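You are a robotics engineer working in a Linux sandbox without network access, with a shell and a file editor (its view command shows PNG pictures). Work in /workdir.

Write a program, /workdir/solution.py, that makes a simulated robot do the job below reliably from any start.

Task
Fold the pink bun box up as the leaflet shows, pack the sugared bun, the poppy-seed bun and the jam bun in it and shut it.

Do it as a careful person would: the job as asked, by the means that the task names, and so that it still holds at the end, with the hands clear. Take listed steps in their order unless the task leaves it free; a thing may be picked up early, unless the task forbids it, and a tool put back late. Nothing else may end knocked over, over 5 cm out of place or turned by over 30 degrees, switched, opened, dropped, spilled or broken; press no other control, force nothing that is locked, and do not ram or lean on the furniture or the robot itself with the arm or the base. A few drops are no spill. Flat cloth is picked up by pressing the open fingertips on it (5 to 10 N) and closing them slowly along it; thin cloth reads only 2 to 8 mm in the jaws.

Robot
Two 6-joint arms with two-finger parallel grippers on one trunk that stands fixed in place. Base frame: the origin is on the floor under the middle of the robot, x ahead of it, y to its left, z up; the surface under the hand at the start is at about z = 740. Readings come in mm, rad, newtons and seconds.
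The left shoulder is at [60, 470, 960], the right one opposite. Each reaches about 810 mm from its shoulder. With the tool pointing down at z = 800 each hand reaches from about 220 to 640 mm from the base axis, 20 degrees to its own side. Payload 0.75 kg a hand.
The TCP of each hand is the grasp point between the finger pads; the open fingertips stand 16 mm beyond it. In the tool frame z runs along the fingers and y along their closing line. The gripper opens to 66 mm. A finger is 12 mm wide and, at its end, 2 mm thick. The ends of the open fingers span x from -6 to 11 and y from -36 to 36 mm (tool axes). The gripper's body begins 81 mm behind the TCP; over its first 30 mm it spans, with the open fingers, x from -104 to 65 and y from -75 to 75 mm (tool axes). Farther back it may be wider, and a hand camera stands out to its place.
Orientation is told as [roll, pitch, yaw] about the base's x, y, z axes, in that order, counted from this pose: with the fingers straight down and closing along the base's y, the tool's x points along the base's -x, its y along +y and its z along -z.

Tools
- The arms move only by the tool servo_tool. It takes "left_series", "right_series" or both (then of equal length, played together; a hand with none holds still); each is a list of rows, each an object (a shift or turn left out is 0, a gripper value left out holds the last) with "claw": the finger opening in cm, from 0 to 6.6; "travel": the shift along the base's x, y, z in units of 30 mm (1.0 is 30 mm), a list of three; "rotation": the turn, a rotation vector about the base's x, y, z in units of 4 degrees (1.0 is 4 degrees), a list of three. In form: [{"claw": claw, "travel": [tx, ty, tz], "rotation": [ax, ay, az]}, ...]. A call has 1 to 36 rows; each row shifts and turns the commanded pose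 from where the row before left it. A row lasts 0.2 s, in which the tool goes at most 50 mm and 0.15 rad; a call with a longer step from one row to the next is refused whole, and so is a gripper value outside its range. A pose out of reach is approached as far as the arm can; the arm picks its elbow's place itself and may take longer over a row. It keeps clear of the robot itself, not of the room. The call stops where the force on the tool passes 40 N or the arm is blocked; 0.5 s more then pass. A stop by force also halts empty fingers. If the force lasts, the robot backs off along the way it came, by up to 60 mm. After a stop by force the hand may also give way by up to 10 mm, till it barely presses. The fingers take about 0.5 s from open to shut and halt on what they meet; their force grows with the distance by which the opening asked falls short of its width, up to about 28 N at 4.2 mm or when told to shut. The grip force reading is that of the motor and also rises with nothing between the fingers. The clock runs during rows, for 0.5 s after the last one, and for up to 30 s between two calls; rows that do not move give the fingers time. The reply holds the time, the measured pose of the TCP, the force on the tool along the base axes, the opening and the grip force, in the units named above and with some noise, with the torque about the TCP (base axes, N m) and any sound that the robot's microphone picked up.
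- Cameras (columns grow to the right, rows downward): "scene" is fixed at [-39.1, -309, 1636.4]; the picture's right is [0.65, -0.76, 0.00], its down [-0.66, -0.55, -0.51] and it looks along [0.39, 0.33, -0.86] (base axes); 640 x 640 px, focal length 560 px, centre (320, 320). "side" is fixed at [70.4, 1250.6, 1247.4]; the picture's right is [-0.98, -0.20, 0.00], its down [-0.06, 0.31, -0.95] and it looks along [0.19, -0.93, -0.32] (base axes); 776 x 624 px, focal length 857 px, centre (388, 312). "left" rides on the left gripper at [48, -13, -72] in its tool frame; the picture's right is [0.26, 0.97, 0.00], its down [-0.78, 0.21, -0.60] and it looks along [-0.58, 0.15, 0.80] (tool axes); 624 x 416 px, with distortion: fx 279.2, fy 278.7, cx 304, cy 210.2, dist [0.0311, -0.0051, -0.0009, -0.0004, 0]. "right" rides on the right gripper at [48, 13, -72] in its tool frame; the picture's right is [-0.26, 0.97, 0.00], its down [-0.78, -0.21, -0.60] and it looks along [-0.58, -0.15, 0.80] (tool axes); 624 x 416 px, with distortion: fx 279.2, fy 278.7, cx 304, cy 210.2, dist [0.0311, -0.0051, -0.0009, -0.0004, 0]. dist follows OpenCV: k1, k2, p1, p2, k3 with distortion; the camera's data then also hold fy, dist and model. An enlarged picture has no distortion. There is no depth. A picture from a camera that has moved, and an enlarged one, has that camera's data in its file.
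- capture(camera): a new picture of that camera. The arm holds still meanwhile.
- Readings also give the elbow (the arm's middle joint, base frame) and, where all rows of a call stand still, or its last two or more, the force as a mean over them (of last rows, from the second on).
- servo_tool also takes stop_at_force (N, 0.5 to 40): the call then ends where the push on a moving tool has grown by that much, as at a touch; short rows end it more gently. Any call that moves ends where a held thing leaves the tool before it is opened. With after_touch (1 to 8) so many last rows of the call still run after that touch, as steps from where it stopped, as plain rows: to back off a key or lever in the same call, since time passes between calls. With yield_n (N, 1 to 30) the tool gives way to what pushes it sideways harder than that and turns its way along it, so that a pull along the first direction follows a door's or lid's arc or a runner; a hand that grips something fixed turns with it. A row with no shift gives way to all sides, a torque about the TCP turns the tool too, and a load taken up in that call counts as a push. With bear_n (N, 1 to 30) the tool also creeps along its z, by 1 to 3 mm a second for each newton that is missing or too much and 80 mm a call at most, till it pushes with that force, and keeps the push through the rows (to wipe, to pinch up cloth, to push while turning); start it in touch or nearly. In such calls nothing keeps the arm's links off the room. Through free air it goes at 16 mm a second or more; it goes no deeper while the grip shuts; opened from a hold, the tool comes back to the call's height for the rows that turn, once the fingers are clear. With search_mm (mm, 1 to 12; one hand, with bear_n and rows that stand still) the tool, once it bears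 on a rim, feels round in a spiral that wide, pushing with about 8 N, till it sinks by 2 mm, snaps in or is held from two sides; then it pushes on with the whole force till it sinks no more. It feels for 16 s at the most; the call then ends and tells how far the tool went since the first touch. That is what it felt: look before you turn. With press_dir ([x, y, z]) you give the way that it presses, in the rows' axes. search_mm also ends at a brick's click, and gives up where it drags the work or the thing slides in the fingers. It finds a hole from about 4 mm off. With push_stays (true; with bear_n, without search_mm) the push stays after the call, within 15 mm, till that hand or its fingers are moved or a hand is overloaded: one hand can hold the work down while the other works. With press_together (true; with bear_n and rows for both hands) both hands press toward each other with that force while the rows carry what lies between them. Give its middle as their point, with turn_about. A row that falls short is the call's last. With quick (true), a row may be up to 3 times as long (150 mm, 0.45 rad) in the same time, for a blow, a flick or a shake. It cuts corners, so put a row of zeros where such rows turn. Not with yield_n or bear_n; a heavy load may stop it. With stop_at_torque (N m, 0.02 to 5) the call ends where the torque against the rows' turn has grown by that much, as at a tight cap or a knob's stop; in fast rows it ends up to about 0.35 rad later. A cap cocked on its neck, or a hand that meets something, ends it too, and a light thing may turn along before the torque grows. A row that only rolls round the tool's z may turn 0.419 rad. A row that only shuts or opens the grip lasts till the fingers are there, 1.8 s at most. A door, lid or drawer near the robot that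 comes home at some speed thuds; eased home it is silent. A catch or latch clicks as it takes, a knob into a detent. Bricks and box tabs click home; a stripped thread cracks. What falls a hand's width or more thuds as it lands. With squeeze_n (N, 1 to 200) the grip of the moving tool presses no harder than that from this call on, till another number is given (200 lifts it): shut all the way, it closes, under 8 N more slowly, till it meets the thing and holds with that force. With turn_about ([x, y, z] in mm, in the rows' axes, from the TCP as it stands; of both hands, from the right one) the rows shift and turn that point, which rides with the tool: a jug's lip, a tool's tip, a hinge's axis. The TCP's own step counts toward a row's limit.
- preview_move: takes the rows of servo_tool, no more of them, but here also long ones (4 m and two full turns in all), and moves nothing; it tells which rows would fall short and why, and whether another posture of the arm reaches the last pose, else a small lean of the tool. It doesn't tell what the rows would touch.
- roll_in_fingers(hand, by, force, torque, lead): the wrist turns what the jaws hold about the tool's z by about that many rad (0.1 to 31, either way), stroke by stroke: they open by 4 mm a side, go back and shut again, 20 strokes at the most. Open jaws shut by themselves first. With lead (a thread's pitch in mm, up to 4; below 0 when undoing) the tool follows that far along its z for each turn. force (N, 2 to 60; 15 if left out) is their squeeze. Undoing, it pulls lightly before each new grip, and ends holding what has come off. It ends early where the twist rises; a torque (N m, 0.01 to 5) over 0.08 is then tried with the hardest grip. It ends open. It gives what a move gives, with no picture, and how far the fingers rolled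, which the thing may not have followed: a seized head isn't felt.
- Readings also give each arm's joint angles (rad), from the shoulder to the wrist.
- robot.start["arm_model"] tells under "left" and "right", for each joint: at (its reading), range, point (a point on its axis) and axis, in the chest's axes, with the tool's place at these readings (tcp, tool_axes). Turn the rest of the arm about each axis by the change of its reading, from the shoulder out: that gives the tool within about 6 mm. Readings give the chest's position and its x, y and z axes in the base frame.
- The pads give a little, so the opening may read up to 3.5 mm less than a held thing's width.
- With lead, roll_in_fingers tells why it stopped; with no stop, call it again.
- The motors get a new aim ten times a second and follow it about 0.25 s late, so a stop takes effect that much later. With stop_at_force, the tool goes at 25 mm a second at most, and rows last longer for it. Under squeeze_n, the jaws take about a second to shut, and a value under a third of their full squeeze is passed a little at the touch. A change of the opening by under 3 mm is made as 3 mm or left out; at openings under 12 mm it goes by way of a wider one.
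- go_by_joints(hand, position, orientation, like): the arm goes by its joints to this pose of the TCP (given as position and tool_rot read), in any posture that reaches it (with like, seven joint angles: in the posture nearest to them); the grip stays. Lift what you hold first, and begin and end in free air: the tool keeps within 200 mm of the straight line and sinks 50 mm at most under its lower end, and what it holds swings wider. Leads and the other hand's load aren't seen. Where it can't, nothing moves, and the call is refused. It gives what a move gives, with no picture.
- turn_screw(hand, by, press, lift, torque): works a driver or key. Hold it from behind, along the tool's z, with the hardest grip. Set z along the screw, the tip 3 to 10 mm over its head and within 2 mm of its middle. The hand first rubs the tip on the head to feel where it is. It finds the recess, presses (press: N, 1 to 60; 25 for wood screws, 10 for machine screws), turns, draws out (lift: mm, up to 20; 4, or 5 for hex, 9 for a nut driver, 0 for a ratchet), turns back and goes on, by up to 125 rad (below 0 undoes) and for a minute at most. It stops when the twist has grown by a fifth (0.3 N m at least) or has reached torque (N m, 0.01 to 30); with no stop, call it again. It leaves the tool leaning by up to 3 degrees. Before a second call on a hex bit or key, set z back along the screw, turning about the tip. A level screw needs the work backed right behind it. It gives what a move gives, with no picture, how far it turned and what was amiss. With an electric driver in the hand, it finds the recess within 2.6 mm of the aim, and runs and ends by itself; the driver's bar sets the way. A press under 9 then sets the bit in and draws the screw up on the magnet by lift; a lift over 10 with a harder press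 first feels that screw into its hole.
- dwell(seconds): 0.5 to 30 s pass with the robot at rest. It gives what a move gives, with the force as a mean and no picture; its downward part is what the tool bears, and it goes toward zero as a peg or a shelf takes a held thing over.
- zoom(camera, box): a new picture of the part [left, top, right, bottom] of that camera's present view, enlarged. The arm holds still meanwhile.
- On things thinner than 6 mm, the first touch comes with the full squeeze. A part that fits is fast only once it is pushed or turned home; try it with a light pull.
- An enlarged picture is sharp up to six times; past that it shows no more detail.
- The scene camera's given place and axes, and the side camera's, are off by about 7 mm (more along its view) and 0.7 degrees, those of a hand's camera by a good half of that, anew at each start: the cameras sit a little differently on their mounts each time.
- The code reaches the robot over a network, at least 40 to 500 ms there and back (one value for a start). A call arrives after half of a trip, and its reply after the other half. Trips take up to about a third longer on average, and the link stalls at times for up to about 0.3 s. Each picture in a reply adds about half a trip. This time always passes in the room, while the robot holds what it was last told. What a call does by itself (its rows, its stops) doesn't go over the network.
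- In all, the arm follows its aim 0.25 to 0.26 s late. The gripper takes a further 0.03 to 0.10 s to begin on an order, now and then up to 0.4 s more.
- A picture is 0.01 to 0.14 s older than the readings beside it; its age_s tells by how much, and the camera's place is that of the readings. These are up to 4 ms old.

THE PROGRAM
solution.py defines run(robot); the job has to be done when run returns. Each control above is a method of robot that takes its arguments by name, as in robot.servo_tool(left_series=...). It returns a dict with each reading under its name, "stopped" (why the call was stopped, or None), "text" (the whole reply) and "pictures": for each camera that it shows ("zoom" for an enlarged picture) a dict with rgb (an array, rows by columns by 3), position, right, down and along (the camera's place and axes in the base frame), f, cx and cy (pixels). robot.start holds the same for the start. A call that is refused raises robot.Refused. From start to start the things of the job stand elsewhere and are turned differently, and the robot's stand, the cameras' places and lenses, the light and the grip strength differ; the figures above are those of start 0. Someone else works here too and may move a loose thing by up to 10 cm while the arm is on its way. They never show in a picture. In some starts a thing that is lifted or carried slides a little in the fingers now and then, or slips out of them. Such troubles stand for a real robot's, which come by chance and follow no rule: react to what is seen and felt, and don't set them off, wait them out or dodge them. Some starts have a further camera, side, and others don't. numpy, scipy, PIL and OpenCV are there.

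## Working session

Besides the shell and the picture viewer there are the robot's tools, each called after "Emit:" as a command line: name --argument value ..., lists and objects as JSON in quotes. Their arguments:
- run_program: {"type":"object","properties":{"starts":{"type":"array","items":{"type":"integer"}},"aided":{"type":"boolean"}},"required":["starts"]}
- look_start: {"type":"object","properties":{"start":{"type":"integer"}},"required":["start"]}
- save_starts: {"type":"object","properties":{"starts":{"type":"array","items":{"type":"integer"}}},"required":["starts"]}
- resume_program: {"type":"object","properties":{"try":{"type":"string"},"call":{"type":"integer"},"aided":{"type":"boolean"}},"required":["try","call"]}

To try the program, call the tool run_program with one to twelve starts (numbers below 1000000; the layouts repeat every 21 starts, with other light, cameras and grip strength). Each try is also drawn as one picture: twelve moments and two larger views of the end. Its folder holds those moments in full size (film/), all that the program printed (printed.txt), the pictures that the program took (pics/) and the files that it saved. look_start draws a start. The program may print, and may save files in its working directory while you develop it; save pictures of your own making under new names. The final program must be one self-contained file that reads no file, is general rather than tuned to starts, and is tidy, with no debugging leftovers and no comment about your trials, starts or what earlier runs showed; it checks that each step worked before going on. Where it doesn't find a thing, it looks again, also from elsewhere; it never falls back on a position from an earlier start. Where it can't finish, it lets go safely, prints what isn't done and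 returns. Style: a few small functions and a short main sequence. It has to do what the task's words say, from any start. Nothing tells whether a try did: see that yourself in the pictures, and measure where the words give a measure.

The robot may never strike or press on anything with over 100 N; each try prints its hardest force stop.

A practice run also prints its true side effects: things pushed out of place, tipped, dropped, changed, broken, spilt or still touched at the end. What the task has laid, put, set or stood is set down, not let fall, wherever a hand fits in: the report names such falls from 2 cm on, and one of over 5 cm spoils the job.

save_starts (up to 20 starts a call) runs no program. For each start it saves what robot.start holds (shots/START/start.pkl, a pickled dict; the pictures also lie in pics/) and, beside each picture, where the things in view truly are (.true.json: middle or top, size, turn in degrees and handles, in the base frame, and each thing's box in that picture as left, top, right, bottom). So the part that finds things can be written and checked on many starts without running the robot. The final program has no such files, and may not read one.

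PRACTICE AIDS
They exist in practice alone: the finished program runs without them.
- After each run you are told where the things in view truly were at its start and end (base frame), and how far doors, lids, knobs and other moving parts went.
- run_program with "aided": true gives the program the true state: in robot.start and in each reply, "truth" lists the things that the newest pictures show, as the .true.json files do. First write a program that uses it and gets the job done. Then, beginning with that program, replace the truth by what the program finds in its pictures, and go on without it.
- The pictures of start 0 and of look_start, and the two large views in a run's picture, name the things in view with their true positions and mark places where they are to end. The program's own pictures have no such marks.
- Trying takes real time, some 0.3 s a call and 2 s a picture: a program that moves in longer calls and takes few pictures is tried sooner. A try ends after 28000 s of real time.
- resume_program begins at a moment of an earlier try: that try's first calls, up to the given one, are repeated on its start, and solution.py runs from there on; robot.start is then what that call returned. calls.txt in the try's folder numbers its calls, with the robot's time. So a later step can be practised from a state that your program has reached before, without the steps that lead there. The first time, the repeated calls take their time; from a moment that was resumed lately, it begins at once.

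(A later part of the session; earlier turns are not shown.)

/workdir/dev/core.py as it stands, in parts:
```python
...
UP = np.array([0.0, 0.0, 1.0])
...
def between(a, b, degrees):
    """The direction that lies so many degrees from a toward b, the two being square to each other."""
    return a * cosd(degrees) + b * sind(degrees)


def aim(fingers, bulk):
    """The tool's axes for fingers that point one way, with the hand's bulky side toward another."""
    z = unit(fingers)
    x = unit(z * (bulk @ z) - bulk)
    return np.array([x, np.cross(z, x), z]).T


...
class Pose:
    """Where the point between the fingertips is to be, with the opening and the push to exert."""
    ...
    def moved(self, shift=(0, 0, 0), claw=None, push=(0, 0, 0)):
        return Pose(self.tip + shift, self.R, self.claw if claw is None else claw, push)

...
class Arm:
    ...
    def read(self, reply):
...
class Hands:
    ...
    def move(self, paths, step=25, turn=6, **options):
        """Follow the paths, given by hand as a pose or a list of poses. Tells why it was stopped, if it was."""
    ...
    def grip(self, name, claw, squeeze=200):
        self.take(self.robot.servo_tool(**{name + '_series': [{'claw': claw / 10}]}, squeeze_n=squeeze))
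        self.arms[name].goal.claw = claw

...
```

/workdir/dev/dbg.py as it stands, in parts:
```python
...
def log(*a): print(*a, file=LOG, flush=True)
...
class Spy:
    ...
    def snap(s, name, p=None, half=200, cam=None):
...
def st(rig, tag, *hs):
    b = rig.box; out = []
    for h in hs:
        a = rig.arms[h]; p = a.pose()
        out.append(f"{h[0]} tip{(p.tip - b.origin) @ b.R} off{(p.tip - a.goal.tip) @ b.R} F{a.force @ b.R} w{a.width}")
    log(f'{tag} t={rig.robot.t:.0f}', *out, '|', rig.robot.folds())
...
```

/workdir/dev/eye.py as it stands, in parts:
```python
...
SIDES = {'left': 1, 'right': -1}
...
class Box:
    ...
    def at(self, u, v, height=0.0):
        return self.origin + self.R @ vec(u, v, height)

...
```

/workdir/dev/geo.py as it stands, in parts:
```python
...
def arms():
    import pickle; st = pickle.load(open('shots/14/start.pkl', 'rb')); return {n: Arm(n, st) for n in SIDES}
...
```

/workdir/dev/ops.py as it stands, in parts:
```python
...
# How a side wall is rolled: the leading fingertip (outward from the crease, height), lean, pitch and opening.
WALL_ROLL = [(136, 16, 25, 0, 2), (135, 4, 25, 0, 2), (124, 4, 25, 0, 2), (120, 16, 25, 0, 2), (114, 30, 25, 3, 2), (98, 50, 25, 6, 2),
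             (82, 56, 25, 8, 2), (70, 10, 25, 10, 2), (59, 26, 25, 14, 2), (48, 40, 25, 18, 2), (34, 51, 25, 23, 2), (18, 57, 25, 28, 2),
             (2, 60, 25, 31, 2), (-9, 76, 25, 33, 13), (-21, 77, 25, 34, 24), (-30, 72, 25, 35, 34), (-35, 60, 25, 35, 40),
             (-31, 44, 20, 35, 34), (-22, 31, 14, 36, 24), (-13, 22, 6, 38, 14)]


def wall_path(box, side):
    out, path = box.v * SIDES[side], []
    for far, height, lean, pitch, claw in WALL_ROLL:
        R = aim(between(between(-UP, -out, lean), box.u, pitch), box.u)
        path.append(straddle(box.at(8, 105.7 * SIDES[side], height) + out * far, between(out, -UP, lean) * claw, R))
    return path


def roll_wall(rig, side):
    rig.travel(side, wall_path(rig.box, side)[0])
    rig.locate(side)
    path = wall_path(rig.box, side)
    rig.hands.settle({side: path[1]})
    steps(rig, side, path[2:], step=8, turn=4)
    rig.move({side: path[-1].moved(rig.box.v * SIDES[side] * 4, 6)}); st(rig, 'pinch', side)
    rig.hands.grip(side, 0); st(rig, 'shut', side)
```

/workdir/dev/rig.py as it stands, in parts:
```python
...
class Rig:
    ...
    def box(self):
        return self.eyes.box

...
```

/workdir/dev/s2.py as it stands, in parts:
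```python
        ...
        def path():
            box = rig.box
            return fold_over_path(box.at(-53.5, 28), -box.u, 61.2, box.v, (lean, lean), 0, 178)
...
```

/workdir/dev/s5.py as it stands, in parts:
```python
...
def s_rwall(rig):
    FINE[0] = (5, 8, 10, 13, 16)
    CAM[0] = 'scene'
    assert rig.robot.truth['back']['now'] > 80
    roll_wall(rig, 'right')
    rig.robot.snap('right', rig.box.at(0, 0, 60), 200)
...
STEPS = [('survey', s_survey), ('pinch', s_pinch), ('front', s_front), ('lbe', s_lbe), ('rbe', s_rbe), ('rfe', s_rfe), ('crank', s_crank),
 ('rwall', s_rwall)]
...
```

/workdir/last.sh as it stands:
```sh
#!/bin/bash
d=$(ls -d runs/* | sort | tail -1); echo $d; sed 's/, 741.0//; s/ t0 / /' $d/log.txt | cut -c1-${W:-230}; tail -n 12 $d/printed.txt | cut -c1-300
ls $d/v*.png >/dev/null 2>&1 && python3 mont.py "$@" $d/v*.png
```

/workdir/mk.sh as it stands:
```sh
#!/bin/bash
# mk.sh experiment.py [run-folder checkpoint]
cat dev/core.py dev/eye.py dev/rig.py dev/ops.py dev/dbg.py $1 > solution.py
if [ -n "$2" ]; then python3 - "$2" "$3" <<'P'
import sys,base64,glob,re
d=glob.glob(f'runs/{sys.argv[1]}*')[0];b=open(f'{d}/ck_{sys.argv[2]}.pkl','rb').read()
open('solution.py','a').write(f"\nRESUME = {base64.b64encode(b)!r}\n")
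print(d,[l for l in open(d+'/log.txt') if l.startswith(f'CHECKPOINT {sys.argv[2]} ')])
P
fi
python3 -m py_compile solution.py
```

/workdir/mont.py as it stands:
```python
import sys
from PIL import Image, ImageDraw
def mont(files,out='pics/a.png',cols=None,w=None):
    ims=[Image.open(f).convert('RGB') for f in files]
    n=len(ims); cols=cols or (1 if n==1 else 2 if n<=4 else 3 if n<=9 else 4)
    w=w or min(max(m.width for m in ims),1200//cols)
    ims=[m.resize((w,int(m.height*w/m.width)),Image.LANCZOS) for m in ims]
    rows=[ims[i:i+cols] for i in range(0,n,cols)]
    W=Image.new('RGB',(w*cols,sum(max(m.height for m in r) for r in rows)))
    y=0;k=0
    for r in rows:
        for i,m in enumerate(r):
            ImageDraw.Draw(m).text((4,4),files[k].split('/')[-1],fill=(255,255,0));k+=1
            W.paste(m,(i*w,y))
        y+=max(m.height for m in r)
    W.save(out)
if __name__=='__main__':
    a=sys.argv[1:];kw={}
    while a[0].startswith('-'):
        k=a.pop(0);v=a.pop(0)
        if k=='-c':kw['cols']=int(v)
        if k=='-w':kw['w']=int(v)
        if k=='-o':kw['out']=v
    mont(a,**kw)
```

```bash
cd /workdir && ./last.sh | sed 's/front?*=84 back?*=92 lbe=88 lo=1 li?*=16//'
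```

```text
runs/033_start10
== rwall
   look right False 29 / 29 [354.  199.   -5.3] front=86 back=90 lbe=90 li=17 rbe=97 rfe=89 ri=12
 0 t=436 r tip[   8.4 -233.3    1.4] off[ 0.4 -2.7 -2.1] F[-0.9 -2.3  0.6] w2.2 | [356.0, 198.0] -3  rbe=97 rfe?=88 rt=-1 ri=13
 1 t=437 r tip[   9.5 -229.2   13.6] off[ 1.5 -2.6 -2. ] F[ 1.  -2.5  0.4] w1.8 | [356.0, 198.0] -3  rbe=97 rfe?=88 rt=2 ri=22
 2 t=439 r tip[   9.9 -222.7   28.3] off[ 1.9 -2.1 -1.2] F[-0.1 -2.7 -1.4] w2.4 | [356.0, 199.0] -3  rbe=97 rfe?=88 ro=2 rt=7 ri=29
 3 t=441 r tip[   9.9 -205.6   49.6] off[ 1.9 -1.   0. ] F[0.3 0.7 0.3] w2.4 | [356.0, 199.0] -3  rbe=97 rfe?=88 ro=6 rt=12 ri=41
 4 t=442 r tip[  10.2 -189.6   54.8] off[ 2.2 -1.  -0.8] F[ 0.8 -0.2  0.2] w2.4 | [356.0, 199.0] -3  rbe=97 rfe=88 ro=4 rt=13 ri=59
 5 t=445 r tip[   8.6 -177.1    7.9] off[ 0.6 -0.5 -1.7] F[1.2 0.6 0.4] w2.4 | [356.0, 199.0] -3  rbe=97 rfe=88 ro=4 rt=11 ri=73
 6 t=447 r tip[  11.7 -173.    21.4] off[ 3.7 -7.4 -4.1] F[-0.5 -5.2 -0.5] w1.8 | [357.0, 199.0] -3  rbe=97 rfe=88 ro=15 rt=10 ri=67
 7 t=449 r tip[  16.7 -163.1   38.5] off[ 8.7 -8.5 -1.1] F[-1.7 -7.4  4.6] w1.6 | [359.0, 200.0] -2  rbe=97 rfe=88 ro=30 rt=9 ri=59
 8 t=450 r tip[  21.9 -146.2   54.4] off[13.9 -5.6  3.8] F[ 2.4 -3.6  5.1] w2.0 | [362.0, 202.0] -1  rbe=97 rfe=88 ro=48 rt=15 ri=75
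 9 t=452 r tip[  20.7 -127.4   66.2] off[12.7 -2.8  9.6] F[ 3.9 -0.7  4.2] w2.6 | [362.0, 202.0] -1  rw=-1 rbe=97 rfe=88 ro=68 rt=12 ri=66
 10 t=454 r tip[  19.5 -110.    70.6] off[11.5 -1.4 11. ] F[ 2.4 -0.1  2.8] w2.8 | [362.0, 202.0] -1  rw=-4 rbe=97 rfe=88 ro=84 rt=10 ri=58
 11 t=456 r tip[  13.7 -106.3   72.7] off[ 5.7 -3.7 -0.5] F[ 2.6  2.4 -0.7] w12.4 | [360.0, 202.0] -2  rw=-4 rbe=97 rfe=89 ro=87 rt=6 ri=52
 12 t=457 r tip[ 10.7 -98.5  73. ] off[ 2.7 -2.9  1.1] F[-1.2 -6.5 -0.4] w23.6 | [360.0, 202.0] -2  rw=-4 rbe=97 rfe=89 ro=89 rt=8 ri=61
 13 t=459 r tip[  9.8 -92.4  67.3] off[ 1.8 -1.2  2.5] F[-1.3 -5.9  1.2] w34.4 | [360.0, 202.0] -2  rw=-4 rbe=97 rfe=89 ro=89 rt=11 ri=74
 14 t=461 r tip[  9.  -85.9  56.5] off[1.  2.9 5. ] F[1.  4.7 0.7] w40.6 | [360.0, 202.0] -2  rw=-3 rbe=97 rfe=90 ro=90 rt=12 ri=89
 15 t=463 r tip[  8.5 -89.5  41.1] off[0.5 1.2 2.9] F[ 1.1 -0.9  0.6] w34.2 | [360.0, 202.0] -2  rw=-3 rbe=100 rfe=92 ro=91 rt=14 ri=117
 16 t=464 r tip[  8.2 -93.1  32. ] off[0.2 2.3 3.9] F[-1.5 -8.1  0.9] w24.4 | [360.0, 202.0] -2  rw=-3 rbe=93 rfe=90 ro=90 rt=14 ri=139
 17 t=466 r tip[  7.2 -95.4  30. ] off[-0.8  4.3  8.7] F[-0.8 -5.1  2.3] w14.2 | [360.0, 202.0] -2  rw=-2 rbe=91 rfe=90 ro=90 rt=33 ri=133
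pinch t=468 r tip[  7.6 -98.2  29. ] off[-0.4  5.5  7.8] F[ 2.6 10.1  4.8] w7.4 | [360.0, 202.0] -2  rw=-1 rbe=90 rfe=90 ro=90 rt=48 ri=129
shut t=473 r tip[  7.5 -98.7  28.6] off[-0.5  5.   7.3] F[2.  8.  3.5] w6.8 | [360.0, 202.0] -2 front?=84 back?=92 lbe=88 li=16 rw=-1 rbe=90 rfe=90 ro=90 rt=54 ri=125
CHEAT place [359. 202.  -2.] [353.8 199.9  -3. ]
TRUE [359.0, 202.0] -2 front?=84 back?=92 lbe=88 li=16 rw=-1 rbe=90 rfe=90 ro=90 rt=54 ri=125
CHECKPOINT rwall 288
```

View /workdir/pics/a.png

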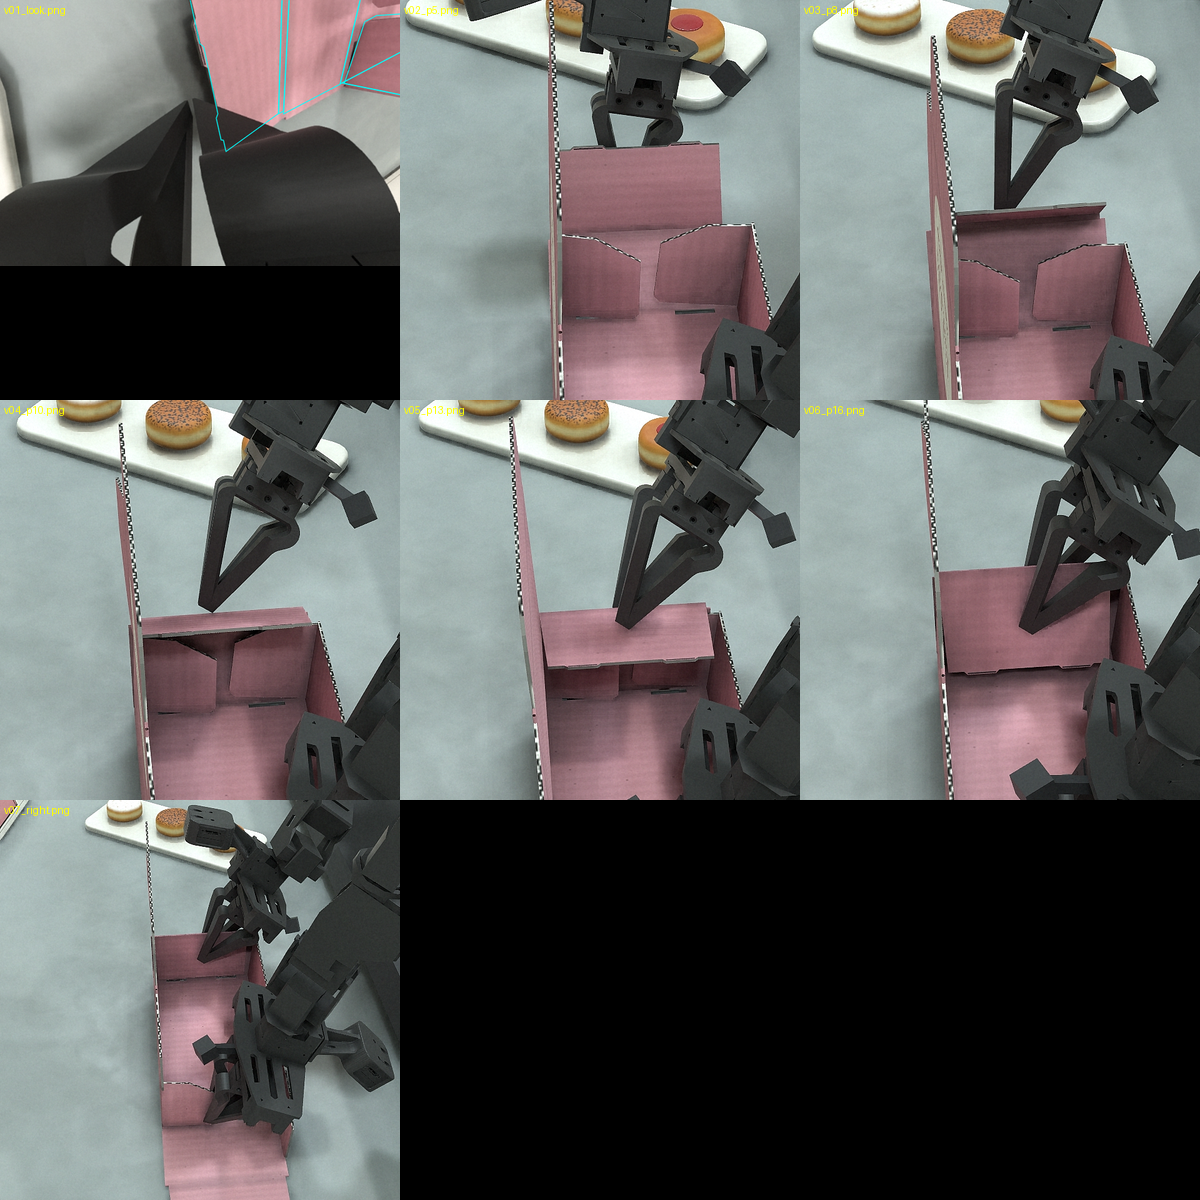

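```bash
cd /workdir && tail -n 12 runs/033_start10/calls.txt | cut -c1-250; grep -il "click\|sound\|heard" runs/*/log.txt runs/*/printed.txt runs/*/calls.txt; python3 - <<'E'
import pickle
s=pickle.load(open('shots/10/start.pkl','rb'))
print(s.keys()); print(s['text'][:1500])
for k,p in s['pictures'].items(): print(k,p['position'],p['along'],p['f'],p['rgb'].shape)
E
cat > dev/s7.py <<'E'
exec_s5 = None
def s_seat(rig):
    CAM[0] = 'scene'
    side = 'right'; arm = rig.arms[side]; box = rig.box
    log(rig.robot.last['text'])
    rig.hands.grip(side, 12); rig.robot.capture(camera='scene'); st(rig, 'open12', side)
    R = aim(between(between(-UP, box.v, 6), box.u, 38), box.u)
    top = Pose(box.at(8, -103.5, 75), R, 12)
    rig.move({side: arm.goal.moved(claw=30)}); st(rig, 'open30', side)
    rig.move({side: top.moved(claw=30)}, step=8); st(rig, 'up', side)
    rig.robot.snap('up', rig.box.at(0, -90, 40), 100)
    rig.hands.grip(side, 0)
    for h, f in ((68, 0), (64, 4), (64, 8), (64, 12), (64, 18)):
        rig.move({side: Pose(box.at(8, -103.5, h), R, 0, -UP * f)}, step=3); st(rig, f'press {f}', side)
    log(rig.robot.last['text'])
    rig.robot.snap('down', rig.box.at(0, -90, 40), 100)
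STEPS.append(('seat', s_seat))
E
cat dev/s5.py dev/s7.py > /tmp/s.py; ./mk.sh /tmp/s.py 033 rwall
```

```text
277 458.9 s zoom
278 460.7 s servo_tool
279 462.7 s servo_tool
280 464.1 s servo_tool
281 464.3 s zoom
282 466.2 s servo_tool
283 467.5 s servo_tool
284 473.2 s servo_tool
285 473.3 s zoom
286 473.8 s capture
287 474.0 s capture
288 475.3 s dwell
dict_keys(['stopped', 'text', 'time', 'left_position', 'left_tool_rot', 'left_wrist_force', 'left_ft_torque', 'left_width', 'left_grip_force', 'left_joint angles', 'left_elbow', 'right_position', 'right_tool_rot', 'right_wrist_force', 'right_ft_torque', 'right_width', 'right_grip_force', 'right_joint angles', 'right_elbow', 'chest position', 'chest axes', 'pictures', 'arm_model'])
time: 0.0
left_position: [262.6, 122.3, 1073.6]
left_tool_rot: [0.019, 0.012, -0.003]
left_wrist_force: [0.1, -0.3, 0.2]
left_ft_torque: [-0.02, -0.01, 0.0]
left_width: 66.0
left_grip_force: 0.0
left_joint angles: [1.042, 0.164, 0.0, 1.316, 0.002, 1.684, 1.038]
left_elbow: [114.0, 377.2, 1246.0]
right_position: [321.4, -146.5, 1033.8]
right_tool_rot: [-0.016, 0.014, 0.004]
right_wrist_force: [0.1, -0.7, 0.4]
right_ft_torque: [0.01, -0.02, -0.02]
right_width: 66.0
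right_grip_force: 0.1
right_joint angles: [0.89, 0.208, 0.0, 1.389, 0.002, 1.566, 0.885]
right_elbow: [136.1, -377.0, 1240.9]
chest position: [-0.1, 0.0, 959.9]
chest axes: [[1.0, 0.0, 0.0], [0.0, 1.0, 0.0], [0.0, 0.0, 1.0]]
scene [ 427.8  813.6 1364.1] [-0.1068 -0.7977 -0.5935] 636.6 (640, 640, 3)
right [ 274.4 -132.8 1106.5] [ 0.5666 -0.1634 -0.8076] 279.2 (416, 624, 3)
left [ 215.   107.9 1146.3] [ 0.5678  0.1647 -0.8065] 279.2 (416, 624, 3)
side [ -54.8 1196.1 1139.4] [ 0.3018 -0.9233 -0.2375] 857.2 (624, 776, 3)
runs/033_start10 ['CHECKPOINT rwall 288\n']
```

Emit:
resume_program --try "033_start10" --call 288 --aided true

```text
start 10: the program ran to its end; ended at 491 s after 16 calls; force stops 0; side effects: bb box is still touched; bb box left back ear is still touched; bb box right inner is still touched; picture: runs/034_start10/film.png
truly, at the start (base frame, mm): pink bun box middle [320.0, 189.0, 741.0], turned -112.0 degrees; sugared bun middle [425.0, -267.0, 762.0], turned -126.0 degrees; pink bun box inside top [324.0, 188.0, 742.0], turned -112.0 degrees; poppy-seed bun middle [357.0, -216.0, 762.0], turned -57.0 degrees; jam bun middle [289.0, -165.0, 762.0], turned 14.0 degrees; bun platter middle [357.0, -216.0, 745.0], turned 54.0 degrees; pink bun box right inner wall middle [244.0, 1.0, 741.0], turned to 0.0 degrees (shut 90.0, open 0.0); pink bun box right outer wall middle [269.0, 62.0, 741.0], turned to -0.0 degrees (shut 90.0, open 0.0); pink bun box right front ear middle [196.0, 102.0, 741.0], turned to -0.0 degrees (shut 90.0, open 0.0); pink bun box right wall top middle [256.0, 31.0, 741.0], turned to 0.0 degrees (shut 90.0, open 0.0); pink bun box right back ear middle [349.0, 40.0, 741.0], turned to 0.0 degrees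 (shut 90.0, open 0.0); pink bun box front wall middle [242.0, 221.0, 741.0], turned to 0.0 degrees (shut 90.0, open 0.0); pink bun box right lid wing middle [432.0, 14.0, 741.0], turned to 0.0 degrees (shut 90.0, open 0.0); pink bun box back wall middle [399.0, 157.0, 741.0], turned to -0.0 degrees (shut 90.0, open 0.0); pink bun box lid middle [476.0, 126.0, 741.0], turned to -0.0 degrees (shut 90.0, open 0.0); pink bun box left front ear middle [291.0, 338.0, 741.0], turned to -0.0 degrees (shut 90.0, open 0.0)
truly, at the end (base frame, mm): pink bun box middle [358.0, 201.0, 741.0], turned -92.0 degrees; sugared bun middle [425.0, -267.0, 762.0], turned -126.0 degrees; pink bun box inside top [362.0, 201.0, 742.0], turned -92.0 degrees; poppy-seed bun middle [357.0, -216.0, 762.0], turned -57.0 degrees; jam bun middle [289.0, -165.0, 762.0], turned 14.0 degrees; pink bun box right inner wall middle [354.0, 84.0, 800.0], turned to 86.8 degrees (shut 90.0, open 0.0); pink bun box left back ear middle [390.0, 304.0, 769.0], turned to 87.0 degrees (shut 90.0, open 0.0); pink bun box left outer wall middle [362.0, 338.0, 741.0], turned to 0.4 degrees (shut 90.0, open 0.0); pink bun box right wall top middle [353.0, 54.0, 791.0], turned to 30.8 degrees (shut 90.0, open 0.0); pink bun box right back ear middle [383.0, 96.0, 769.0], turned to 90.0 degrees (shut 90.0, open 0.0); pink bun box right front ear middle [321.0, 101.0, 773.0], turned to 96.5 degrees (shut 90.0, open 0.0); pink bun box right outer wall middle [354.0, 75.0, 765.0], turned to 49.6 degrees (shut 90.0, open 0.0); pink bun box left front ear middle [304.0, 329.0, 770.0], turned to -0.3 degrees (shut 90.0, open 0.0); pink bun box right lid wing middle [405.0, 78.0, 856.0], turned to -1.4 degrees (shut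 90.0, open 0.0); pink bun box left wall top middle [363.0, 371.0, 741.0], turned to 0.5 degrees (shut 90.0, open 0.0); pink bun box left inner wall middle [364.0, 402.0, 750.0], turned to 15.7 degrees (shut 90.0, open 0.0)
truly, parts that move: pink bun box right inner wall turns from 90 (shut) to 0 (open) degrees: 0 at the start, 0 to 138.8 on the way, 86.8 at the end; pink bun box right outer wall turns from 90 (shut) to 0 (open) degrees: -0 at the start, -0 to 90.6 on the way, 49.6 at the end; pink bun box right front ear turns from 90 (shut) to 0 (open) degrees: -0 at the start, -0 to 96.5 on the way, 96.5 at the end; pink bun box right wall top turns from 90 (shut) to 0 (open) degrees: 0 at the start, -1.1 to 54.6 on the way, 30.8 at the end; pink bun box right back ear turns from 90 (shut) to 0 (open) degrees: 0 at the start, 0 to 99.6 on the way, 90 at the end; pink bun box front wall turns from 90 (shut) to 0 (open) degrees: 0 at the start, 0 to 83.9 on the way, 83.9 at the end; pink bun box right lid wing turns from 90 (shut) to 0 (open) degrees: 0 at the start, -4.4 to 0.2 on the way, -1.4 at the end; pink bun box back wall turns from 90 (shut) to 0 (open) degrees: -0 at the start, -0 to 92.1 on the way, 92.1 at the end
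```

```bash
cd /workdir && ./last.sh | sed 's/front?*=84 back?*=92 lbe=88 lo=1 li?*=16//'
```

```text
runs/034_start10
== seat
time: 475.3
left_position: [365.3, 297.6, 759.3]
left_tool_rot: [-0.021, 0.454, 2.978]
left_wrist_force: [1.0, 2.8, 10.3]
left_mean force: [0.93, 2.9, 9.73]
left_ft_torque: [0.04, -0.09, 0.12]
left_width: 1.0
left_grip_force: 23.9
left_joint angles: [0.641, 0.368, 0.0, 2.405, -1.71, 0.225, -0.993]
left_elbow: [191.0, 372.0, 1218.1]
right_position: [352.7, 94.5, 783.8]
right_tool_rot: [0.168, -0.658, -0.187]
right_wrist_force: [1.2, 6.2, 3.2]
right_mean force: [2.18, 6.52, 3.12]
right_ft_torque: [-0.35, -0.05, 0.05]
right_width: 6.8
right_grip_force: 11.6
right_joint angles: [1.276, 1.115, 0.0, 0.791, -0.721, 1.075, 1.707]
right_elbow: [145.9, -187.0, 1039.0]
chest position: [-0.2, 0.0, 959.9]
chest axes: [[1.0, 0.0, 0.0002], [0.0, 1.0, 0.0001], [-0.0002, -0.0001, 1.0]]
open12 t=476 r tip[  -1.6 -101.9   27. ] off[-2.6  4.1  5.8] F[-0.3 -1.3  1.9] w12.0 | [359.0, 202.0] -2 front?=84 back?=92 lbe=88 li=16 rw=-1 rbe=90 rfe=90 ro=90 rt=51 ri=126
open30 t=478 r tip[  -1.2 -105.5   20.6] off[-2.2  0.6 -0.6] F[ 1.   2.2 -0.1] w30.0 | [359.0, 202.0] -2 front?=84 back?=92 lbe=88 li=16 rw=-1 rbe=90 rfe=90 ro=90 rt=45 ri=124
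up t=480 r tip[   6.3 -102.2   71.3] off[-1.7  1.3 -3.7] F[ 2.4  9.  -0.8] w30.0 | [359.0, 202.0] -2  rw=-1 rbe=90 rfe=88 ro=53 rt=31 ri=83
press 0 t=484 r tip[   6.5 -101.6   68.7] off[-1.5  1.9  0.7] F[-0.5 -0.8  0. ] w0.0 | [359.0, 201.0] -2 front?=84 back?=92 lbe=87 lo=1 li=16 rw=-1 rbe=90 rfe=90 ro=48 rt?=31 ri=86
press 4 t=485 r tip[   6.2 -100.6   68.2] off[-1.8  2.9  4.2] F[0.3 3.4 6.1] w0.0 | [358.0, 201.0] -2 front?=84 back?=92 lbe=87 lo=1 li=16 rw=-1 rbe=90 rfe=93 ro=49 rt?=31 ri=86
press 8 t=486 r tip[   6.  -100.3   68. ] off[-2.   3.2  4. ] F[-0.4 -1.8 11.6] w0.0 | [358.0, 201.0] -2 front?=84 back?=92 lbe=87 lo=1 li=16 rw=-1 rbe=90 rfe=94 ro=50 rt?=31 ri=86
press 12 t=488 r tip[   6.1 -100.5   67.8] off[-1.9  3.   3.8] F[ 1.   1.7 12.4] w0.0 | [358.0, 201.0] -2 front?=84 back?=92 lbe=87 li=16 rw=-1 rbe=90 rfe=94 ro=50 rt?=31 ri=86
press 18 t=489 r tip[  6.  -99.8  67.5] off[-2.   3.7  3.5] F[ 1.5  2.9 15.3] w0.0 | [358.0, 201.0] -2 front?=84 back?=92 lbe=87 li=16 rw=-1 rbe=90 rfe=96 ro=50 rt?=31 ri=86
time: 489.2
left_position: [363.0, 297.2, 758.6]
left_tool_rot: [-0.021, 0.45, 2.974]
left_wrist_force: [1.0, 2.6, 6.7]
left_ft_torque: [0.02, -0.12, 0.08]
left_width: 1.0
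left_grip_force: 24.1
left_joint angles: [0.644, 0.368, 0.0, 2.409, -1.709, 0.223, -0.993]
left_elbow: [191.0, 372.0, 1219.0]
right_position: [358.4, 95.4, 822.7]
right_tool_rot: [0.167, -0.641, -0.176]
right_wrist_force: [1.6, 2.8, 15.3]
right_ft_torque: [0.1, -0.06, 0.15]
right_width: 0.0
right_grip_force: 18.9
right_joint angles: [1.262, 1.056, 0.0, 0.77, -0.674, 1.121, 1.623]
right_elbow: [147.9, -192.9, 1056.0]
right joints allow a turn about the tool's z of: [1.396, -4.538]
chest position: [-0.5, -0.1, 959.9]
chest axes: [[1.0, 0.0, 0.0004], [0.0, 1.0, 0.0001], [-0.0004, -0.0001, 1.0]]
TRUE [358.0, 201.0] -2 front?=84 back?=92 lbe=87 li=16 rw=-1 rbe=90 rfe=96 ro=50 rt?=31 ri=87
CHECKPOINT seat 304
```

View /workdir/pics/a.png

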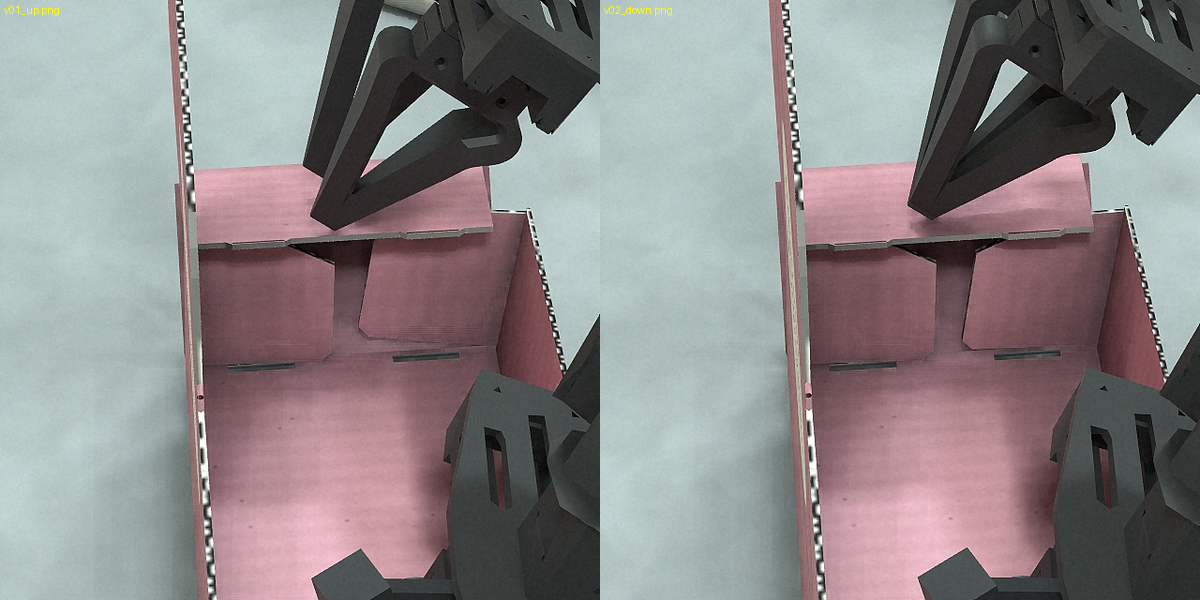

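```bash
cd /workdir && grep -h "squeezed\|rocked\|free" runs/025*/log.txt runs/024*/log.txt | cut -c1-220; python3 - <<'E'
import json,glob
for f in sorted(glob.glob('shots/10/pics/*.true.json'))[:1]:
    d=json.load(open(f))
    for t in (d if isinstance(d,list) else d['things']):
        if 'right' in t['name'] and ('wall' in t['name']): print(t)
E
```

```text
squeezed t=114 l tip[  1.4 199.5   0.8] off[1.4 2.5 0.1] F[ 1.9  2.2 20.7] w63.0 | [347.0, 192.0, 741.0] -5 t0 lt=1
rocked t=120 l tip[  1.7 193.7  19.4] off[ 1.7  2.6 -1.3] F[-0.4  5.  18.5] w60.6 | [347.0, 192.0, 741.0] -5 t0 lt=2 li=37
free t=127 l tip[  4.5 203.   54. ] off[ 0.4  0.9 -0.3] F[-1.3  0.4 -0.3] w66.0 | [345.0, 192.0, 741.0] -5 t0 lt=1 li=16
squeezed t=143 l tip[ 79.6 120.    0.7] off[ 0.6  2.2 -0. ] F[-0.2  1.8 18.8] w62.2 | [345.0, 192.0, 741.0] -5 t0 lt=1 li=16
rocked t=149 l tip[ 78.7 114.1  17.3] off[-0.3  3.3 -4.8] F[ 2.1 -0.2 14.4] w49.8 | [344.0, 191.0, 741.0] -5 t0 lbe=18 lt=1 li=16
free t=156 l tip[ 80.2 124.8  54. ] off[-0.3 -0.6 -0.3] F[ 3.9 -0.8 -0.7] w65.8 | [344.0, 189.0, 741.0] -4 t0 lbe=18 lt=1 li=16
squeezed t=181 l tip[  77.2 -119.     0.9] off[-1.8 -1.2  0.2] F[-2.8  2.1 19.1] w65.6 | [344.0, 190.0, 741.0] -4 t0 lbe=18 lt?=1 li?=16
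rocked t=186 l tip[  76.8 -110.4   19.1] off[-2.2  0.4 -3. ] F[ 0.4  0.5 17.1] w53.6 | [344.0, 192.0, 741.0] -5 t0 lbe=18 lt?=1 li?=16 rbe=7
free t=194 l tip[  79.9 -127.    54.8] off[ 0.3 -1.5  0.5] F[ 4.1 -3.8 -0.5] w66.0 | [344.0, 193.0, 741.0] -5 t0 lbe=17 lt?=1 li?=16 rbe=7
squeezed t=217 l tip[  -2.  -198.4    1. ] off[-2.  -1.4  0.3] F[-2.6  2.9 19.2] w65.2 | [344.0, 193.0, 741.0] -5 t0 lbe?=17 lt?=1 li?=16 rbe=7 rt=1
rocked t=222 l tip[  -3.1 -192.5   19.4] off[-3.1 -1.4 -1.3] F[-1.6  1.6 19.8] w57.2 | [346.0, 196.0, 741.0] -6 t0 lbe?=17 lt?=1 li?=16 rbe=7 ri=37
free t=229 l tip[   3.1 -207.6   55.5] off[ 0.7 -1.1  1.2] F[ 0.8 -0.8 -0.2] w66.0 | [345.0, 198.0, 741.0] -5 t0 lbe?=17 lt?=1 li?=16 rbe=7 rt=-1 ri=13
squeezed t=249 l tip[-82.1  21.8   0.9] off[-1.4 -0.2  0.2] F[-0.6  0.3 19.1] w62.8 | [346.0, 197.0, 741.0] -5 t0 lbe=17 lt=1 li=16 rbe=7 rt=-1 ri?=13
rocked t=255 l tip[-77.3  21.6  13.7] off[-0.4 -0.4 -3.5] F[-2.2  0.5 13. ] w51.4 | [345.0, 197.0, 741.0] -5 t0 front=6 lbe=17 lt=1 li=16 rbe=7 rt=-1 ri?=13
free t=262 l tip[-83.7  19.3  55.2] off[ 2.1 -1.2  0.9] F[ 0.5  0.  -0.8] w66.0 | [345.0, 197.0, 741.0] -5 t0 front=6 lbe=17 lt=1 li=16 rbe=7 rt=-1 ri?=13
{'name': 'pink bun box right inner wall', 'centre': [244.0, 1.0, 741.0], 'handles': [[235.0, -20.0, 741.0]], 'moves': 'turns', 'axis': [-0.93, 0.37, 0.0], 'pivot': [255.0, 29.0, 741.0], 'now': 0.0, 'shut_open': [90.0, 0.0], 'box': [169, -2, 254, 74]}
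{'name': 'pink bun box right outer wall', 'centre': [269.0, 62.0, 741.0], 'moves': 'turns', 'axis': [-0.93, 0.37, 0.0], 'pivot': [281.0, 91.0, 741.0], 'now': -0.0, 'shut_open': [90.0, 0.0], 'box': [214, -1, 302, 109]}
{'name': 'pink bun box right wall top', 'centre': [256.0, 31.0, 741.0], 'moves': 'turns', 'axis': [-0.93, 0.37, 0.0], 'pivot': [257.0, 34.0, 741.0], 'now': 0.0, 'shut_open': [90.0, 0.0], 'box': [212, -1, 258, 77]}
```

```bash
cd /workdir && cat > dev/s7.py <<'E'
def s_seat(rig):
    CAM[0] = 'scene'
    side = 'right'; arm = rig.arms[side]; box = rig.box
    g = arm.goal
    def probe(tag):
        rig.robot.capture(camera='scene'); st(rig, tag, side); log('     grip', rig.robot.last['right_grip_force'])
    for f in (10, 20, 28):
        rig.move({side: g.moved(claw=0, push=-UP * f)}, step=3); probe(f'hard {f}')
    rig.move({side: g.moved(claw=0)}, step=3); probe('rest')
    for sq in (14, 8):
        rig.hands.grip(side, 0, sq); probe(f'sq {sq}')
        for f in (10, 20, 26):
            rig.move({side: g.moved(claw=0, push=-UP * f)}, step=3); probe(f'push {f}')
        rig.move({side: g.moved(claw=0)}, step=3); probe('rest')
    rig.robot.snap('down', rig.box.at(0, -90, 40), 100)
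    rig.hands.grip(side, 16); probe('open')
STEPS.append(('seat', s_seat))
E
cat dev/s5.py dev/s7.py > /tmp/s.py; ./mk.sh /tmp/s.py 033 rwall
```

```text
runs/033_start10 ['CHECKPOINT rwall 288\n']
```

Emit:
resume_program --try "033_start10" --call 288 --aided true

```text
start 10: the program ran to its end; ended at 504 s after 35 calls; force stops 0; side effects: bb box left back ear is still touched; bb box right inner is still touched; picture: runs/035_start10/film.png
truly, at the start (base frame, mm): pink bun box middle [320.0, 189.0, 741.0], turned -112.0 degrees; sugared bun middle [425.0, -267.0, 762.0], turned -126.0 degrees; pink bun box inside top [324.0, 188.0, 742.0], turned -112.0 degrees; poppy-seed bun middle [357.0, -216.0, 762.0], turned -57.0 degrees; jam bun middle [289.0, -165.0, 762.0], turned 14.0 degrees; bun platter middle [357.0, -216.0, 745.0], turned 54.0 degrees; pink bun box right inner wall middle [244.0, 1.0, 741.0], turned to 0.0 degrees (shut 90.0, open 0.0); pink bun box right outer wall middle [269.0, 62.0, 741.0], turned to -0.0 degrees (shut 90.0, open 0.0); pink bun box right front ear middle [196.0, 102.0, 741.0], turned to -0.0 degrees (shut 90.0, open 0.0); pink bun box right wall top middle [256.0, 31.0, 741.0], turned to 0.0 degrees (shut 90.0, open 0.0); pink bun box right back ear middle [349.0, 40.0, 741.0], turned to 0.0 degrees (shut 90.0, open 0.0); pink bun box front wall middle [242.0, 221.0, 741.0], turned to 0.0 degrees (shut 90.0, open 0.0); pink bun box right lid wing middle [432.0, 14.0, 741.0], turned to 0.0 degrees (shut 90.0, open 0.0); pink bun box back wall middle [399.0, 157.0, 741.0], turned to -0.0 degrees (shut 90.0, open 0.0); pink bun box lid middle [476.0, 126.0, 741.0], turned to -0.0 degrees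 (shut 90.0, open 0.0); pink bun box left front ear middle [291.0, 338.0, 741.0], turned to -0.0 degrees (shut 90.0, open 0.0)
truly, at the end (base frame, mm): pink bun box middle [358.0, 200.0, 741.0], turned -92.0 degrees; sugared bun middle [425.0, -267.0, 762.0], turned -126.0 degrees; pink bun box inside top [362.0, 199.0, 742.0], turned -92.0 degrees; poppy-seed bun middle [357.0, -216.0, 762.0], turned -57.0 degrees; jam bun middle [289.0, -165.0, 762.0], turned 14.0 degrees; pink bun box right outer wall middle [354.0, 94.0, 772.0], turned to 90.0 degrees (shut 90.0, open 0.0); pink bun box right inner wall middle [354.0, 102.0, 776.0], turned to 119.8 degrees (shut 90.0, open 0.0); pink bun box right front ear middle [320.0, 97.0, 773.0], turned to 89.6 degrees (shut 90.0, open 0.0); pink bun box right wall top middle [354.0, 96.0, 805.0], turned to 52.6 degrees (shut 90.0, open 0.0); pink bun box left back ear middle [391.0, 303.0, 770.0], turned to 87.4 degrees (shut 90.0, open 0.0); pink bun box left outer wall middle [364.0, 336.0, 741.0], turned to 0.6 degrees (shut 90.0, open 0.0); pink bun box right back ear middle [383.0, 95.0, 770.0], turned to 89.7 degrees (shut 90.0, open 0.0); pink bun box left front ear middle [306.0, 329.0, 770.0], turned to -0.3 degrees (shut 90.0, open 0.0); pink bun box left wall top middle [365.0, 370.0, 742.0], turned to 0.5 degrees (shut 90.0, open 0.0); pink bun box left inner wall middle [366.0, 401.0, 751.0], turned to 15.7 degrees (shut 90.0, open 0.0); pink bun box right lid wing middle [406.0, 77.0, 856.0], turned to -1.4 degrees (shut 90.0, open 0.0)
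truly, parts that move: pink bun box right inner wall turns from 90 (shut) to 0 (open) degrees: 0 at the start, 0 to 125 on the way, 119.8 at the end; pink bun box right outer wall turns from 90 (shut) to 0 (open) degrees: -0 at the start, -0 to 90.4 on the way, 90 at the end; pink bun box right front ear turns from 90 (shut) to 0 (open) degrees: -0 at the start, -0 to 90 on the way, 89.6 at the end; pink bun box right wall top turns from 90 (shut) to 0 (open) degrees: 0 at the start, 0 to 59.2 on the way, 52.6 at the end; pink bun box right back ear turns from 90 (shut) to 0 (open) degrees: 0 at the start, 0 to 89.8 on the way, 89.7 at the end; pink bun box front wall turns from 90 (shut) to 0 (open) degrees: 0 at the start, 0 to 0 on the way, 0 at the end; pink bun box right lid wing turns from 90 (shut) to 0 (open) degrees: 0 at the start, -1.4 to 0 on the way, -1.4 at the end; pink bun box back wall turns from 90 (shut) to 0 (open) degrees: -0 at the start, -0 to -0 on the way, -0 at the end
```

```bash
cd /workdir && ./last.sh | sed 's/front?*=84 back?*=92 lbe=8. //'
```

```text
runs/035_start10
== seat
hard 10 t=477 r tip[   0.5 -101.1   28.5] off[-0.5  4.9  7.2] F[ 2.   6.4 11.3] w6.8 | [359.0, 202.0] -2 li=16 rw=-1 rbe?=90 rfe=90 ro=90 rt=55 ri=124
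     grip 12.0
hard 20 t=478 r tip[  -0.3 -101.4   24.6] off[-1.3  4.7  3.3] F[ 5.  13.8 15.1] w7.0 | [359.0, 202.0] -2 li=16 rw=-1 rbe?=90 rfe=90 ro=90 rt=56 ri=124
     grip 11.8
hard 28 t=480 r tip[  -1.  -101.7   23.6] off[-2.   4.3  2.3] F[ 2.5  1.3 22.3] w7.0 | [359.0, 201.0] -2 li=16 rw=-1 rbe?=90 rfe=90 ro=90 rt=57 ri=123
     grip 12.6
rest t=483 r tip[  -1.  -101.7   23.4] off[-2.   4.3  2.2] F[ 2.3 10.8 -0.6] w6.8 | [359.0, 201.0] -2 li=16 rw=-1 rbe?=90 rfe=90 ro=90 rt=57 ri=122
     grip 11.4
sq 14 t=484 r tip[  -1.  -101.8   23.4] off[-2.   4.2  2.2] F[ 3.3 12.4  0.4] w6.6 | [359.0, 201.0] -2 li=16 rw=-1 rbe?=90 rfe=90 ro=90 rt=58 ri=122
     grip 21.4
push 10 t=486 r tip[  -1.9 -103.1   23.4] off[-2.9  2.9  2.1] F[2.8 9.7 9. ] w6.4 | [358.0, 200.0] -2 li=16 rw=-1 rbe?=90 rfe=90 ro=90 rt=58 ri=122
     grip 21.1
push 20 t=487 r tip[  -1.9 -103.2   23.3] off[-2.9  2.9  2. ] F[ 4.1 10.  16.6] w6.4 | [358.0, 200.0] -2 li=16 rw=-1 rbe?=90 rfe=90 ro=90 rt=58 ri=122
     grip 20.3
push 26 t=489 r tip[  -2.  -103.3   23.3] off[-3.   2.8  2. ] F[ 3.7 11.6 21.2] w6.4 | [358.0, 200.0] -2 li=16 rw=-1 rbe?=90 rfe=90 ro=90 rt=58 ri=122
     grip 21.4
rest t=492 r tip[  -1.8 -103.2   23.1] off[-2.8  2.8  1.8] F[ 3.4 11.   1.8] w6.4 | [358.0, 200.0] -2 li=16 rw=-1 rbe?=90 rfe=90 ro=90 rt=58 ri=122
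     grip 20.7
sq 8 t=493 r tip[  -1.9 -103.3   23.1] off[-2.9  2.7  1.9] F[ 2.6 11.7  1.2] w6.4 | [358.0, 200.0] -2 li=16 rw=-1 rbe?=90 rfe=90 ro=90 rt=58 ri=122
     grip 21.1
push 10 t=494 r tip[  -2.3 -103.4   23.2] off[-3.3  2.6  1.9] F[ 2.8  9.6 10. ] w6.2 | [358.0, 200.0] -2 li=16 rw=-1 rbe=90 rfe=90 ro=90 rt=58 ri=122
     grip 21.1
push 20 t=496 r tip[  -2.3 -103.5   23.1] off[-3.3  2.6  1.8] F[ 1.7  7.4 17.5] w6.4 | [358.0, 200.0] -2 li=16 rw=-1 rbe?=90 rfe=90 ro=90 rt=58 ri=122
     grip 21.0
push 26 t=498 r tip[  -2.3 -103.5   22.9] off[-3.3  2.5  1.7] F[ 2.1  8.6 21.7] w6.4 | [358.0, 200.0] -2 li=16 rw=-1 rbe?=90 rfe=90 ro=90 rt=59 ri=121
     grip 20.8
rest t=500 r tip[  -2.2 -103.5   22.9] off[-3.2  2.5  1.6] F[ 3.  12.6 -0.2] w6.4 | [358.0, 200.0] -2 li=16 rw=-1 rbe?=90 rfe=90 ro=90 rt=59 ri=121
     grip 21.1
open t=502 r tip[  -2.9 -104.    22.3] off[-3.9  2.   1. ] F[ 0.8  4.2 -1.2] w16.4 | [358.0, 200.0] -2 li=16 rw=-1 rbe=90 rfe=90 ro=90 rt=53 ri=120
     grip 0.1
TRUE [358.0, 200.0] -2 li=16 rw=-1 rbe=90 rfe=90 ro=90 rt=53 ri=120
CHECKPOINT seat 323
```

```bash
cd /workdir && python3 - <<'E'
s=open('dev/ops.py').read()
i=s.index('WALL_ROLL = ['); j=s.index('def wall_path')
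s=s[:i]+'''WALL_ROLL = [(136, 16, 25, 0, 2), (135, 4, 25, 0, 2), (124, 4, 25, 0, 2), (120, 16, 25, 0, 2), (114, 30, 25, 3, 2), (98, 50, 25, 6, 2),
             (82, 56, 25, 8, 2), (72, 12, 25, 10, 12), (61, 30, 25, 14, 12), (50, 44, 25, 18, 12), (36, 55, 25, 23, 12), (20, 63, 25, 28, 12),
             (2, 68, 25, 31, 12), (-7, 76, 25, 33, 12), (-10, 72, 25, 34, 12), (-10, 66, 25, 35, 12), (-10, 60, 24, 35, 12),
             (-10, 53, 20, 35, 12), (-10.5, 44, 14, 36, 12), (-11, 32, 8, 37, 12), (-10, 20, 4, 38, 12)]


'''+s[j:]
s=s.replace("""    rig.move({side: path[-1].moved(rig.box.v * SIDES[side] * 4, 6)}); st(rig, 'pinch', side)
""","")
open('dev/ops.py','w').write(s)
s=open('dev/s5.py').read()
s=s.replace("FINE[0] = (5, 8, 10, 13, 16)","FINE[0] = (11, 14, 16)")
open('dev/s5.py','w').write(s)
E
./mk.sh dev/s5.py 032 crank
```

```text
runs/032_start10 ['CHECKPOINT crank 247\n']
```

Emit:
resume_program --try "032_start10" --call 247 --aided true

```text
start 10: the program ran to its end; ended at 433 s after 11 calls; force stops 0; side effects: bb box left back ear is still touched; picture: runs/036_start10/film.png
truly, at the start (base frame, mm): pink bun box middle [320.0, 189.0, 741.0], turned -112.0 degrees; sugared bun middle [425.0, -267.0, 762.0], turned -126.0 degrees; pink bun box inside top [324.0, 188.0, 742.0], turned -112.0 degrees; poppy-seed bun middle [357.0, -216.0, 762.0], turned -57.0 degrees; jam bun middle [289.0, -165.0, 762.0], turned 14.0 degrees; bun platter middle [357.0, -216.0, 745.0], turned 54.0 degrees; pink bun box right inner wall middle [244.0, 1.0, 741.0], turned to 0.0 degrees (shut 90.0, open 0.0); pink bun box right outer wall middle [269.0, 62.0, 741.0], turned to -0.0 degrees (shut 90.0, open 0.0); pink bun box right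 front ear middle [196.0, 102.0, 741.0], turned to -0.0 degrees (shut 90.0, open 0.0); pink bun box right wall top middle [256.0, 31.0, 741.0], turned to 0.0 degrees (shut 90.0, open 0.0); pink bun box right back ear middle [349.0, 40.0, 741.0], turned to 0.0 degrees (shut 90.0, open 0.0); pink bun box front wall middle [242.0, 221.0, 741.0], turned to 0.0 degrees (shut 90.0, open 0.0); pink bun box right lid wing middle [432.0, 14.0, 741.0], turned to 0.0 degrees (shut 90.0, open 0.0); pink bun box back wall middle [399.0, 157.0, 741.0], turned to -0.0 degrees (shut 90.0, open 0.0); pink bun box lid middle [476.0, 126.0, 741.0], turned to -0.0 degrees (shut 90.0, open 0.0); pink bun box left front ear middle [291.0, 338.0, 741.0], turned to -0.0 degrees (shut 90.0, open 0.0)
truly, at the end (base frame, mm): pink bun box middle [356.0, 198.0, 741.0], turned -94.0 degrees; sugared bun middle [425.0, -267.0, 762.0], turned -126.0 degrees; pink bun box inside top [360.0, 198.0, 742.0], turned -94.0 degrees; poppy-seed bun middle [357.0, -216.0, 762.0], turned -57.0 degrees; jam bun middle [289.0, -165.0, 762.0], turned 14.0 degrees; pink bun box left back ear middle [391.0, 301.0, 769.0], turned to 87.5 degrees (shut 90.0, open 0.0); pink bun box left outer wall middle [365.0, 335.0, 741.0], turned to 0.7 degrees (shut 90.0, open 0.0); pink bun box right inner wall middle [344.0, -4.0, 748.0], turned to 13.4 degrees (shut 90.0, open 0.0); pink bun box left front ear middle [307.0, 328.0, 770.0], turned to -0.3 degrees (shut 90.0, open 0.0); pink bun box left wall top middle [367.0, 368.0, 742.0], turned to 0.5 degrees (shut 90.0, open 0.0); pink bun box right wall top middle [346.0, 28.0, 741.0], turned to -0.9 degrees (shut 90.0, open 0.0); pink bun box left inner wall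 middle [369.0, 400.0, 751.0], turned to 15.7 degrees (shut 90.0, open 0.0); pink bun box left lid wing middle [413.0, 316.0, 856.0], turned to 0.4 degrees (shut 90.0, open 0.0); pink bun box back wall middle [408.0, 195.0, 772.0], turned to 92.1 degrees (shut 90.0, open 0.0); pink bun box right outer wall middle [348.0, 62.0, 741.0], turned to 0.1 degrees (shut 90.0, open 0.0); pink bun box front wall middle [300.0, 202.0, 771.0], turned to 83.9 degrees (shut 90.0, open 0.0)
truly, parts that move: pink bun box right inner wall turns from 90 (shut) to 0 (open) degrees: 0 at the start, 0 to 13.4 on the way, 13.4 at the end; pink bun box right outer wall turns from 90 (shut) to 0 (open) degrees: -0 at the start, -0 to 0.1 on the way, 0.1 at the end; pink bun box right front ear turns from 90 (shut) to 0 (open) degrees: -0 at the start, -0 to -0 on the way, -0 at the end; pink bun box right wall top turns from 90 (shut) to 0 (open) degrees: 0 at the start, -1 to 0 on the way, -0.9 at the end; pink bun box right back ear turns from 90 (shut) to 0 (open) degrees: 0 at the start, 0 to 96.8 on the way, 96.8 at the end; pink bun box front wall turns from 90 (shut) to 0 (open) degrees: 0 at the start, 0 to 83.9 on the way, 83.9 at the end; pink bun box right lid wing turns from 90 (shut) to 0 (open) degrees: 0 at the start, 0 to 0 on the way, 0 at the end; pink bun box back wall turns from 90 (shut) to 0 (open) degrees: -0 at the start, -0 to 92.1 on the way, 92.1 at the end
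```

```bash
cd /workdir && ./last.sh | sed 's/front?*=8. back?*=9. lbe=8. //; s/lo=1 //; s/li?*=16//'
```

```text
runs/036_start10
== rwall
   look right False 29 / 29 [354.  199.   -5.3] front=86 back=90 lbe=90 li=17 rbe=97 rfe=89 ri=12
Traceback (most recent call last):
  File "solution.py", line 1011, in stages
    log('==', n); f(rig); checkpoint(rig, n)
                  ~^^^^^
  File "solution.py", line 1056, in s_rwall
    roll_wall(rig, 'right')
    ~~~~~~~~~^^^^^^^^^^^^^^
  File "solution.py", line 906, in roll_wall
    rig.locate(side)
    ~~~~~~~~~~^^^^^^
  File "solution.py", line 660, in locate
    raise Trouble('the box is not to be seen')
<run_path>.Trouble: the box is not to be seen
```

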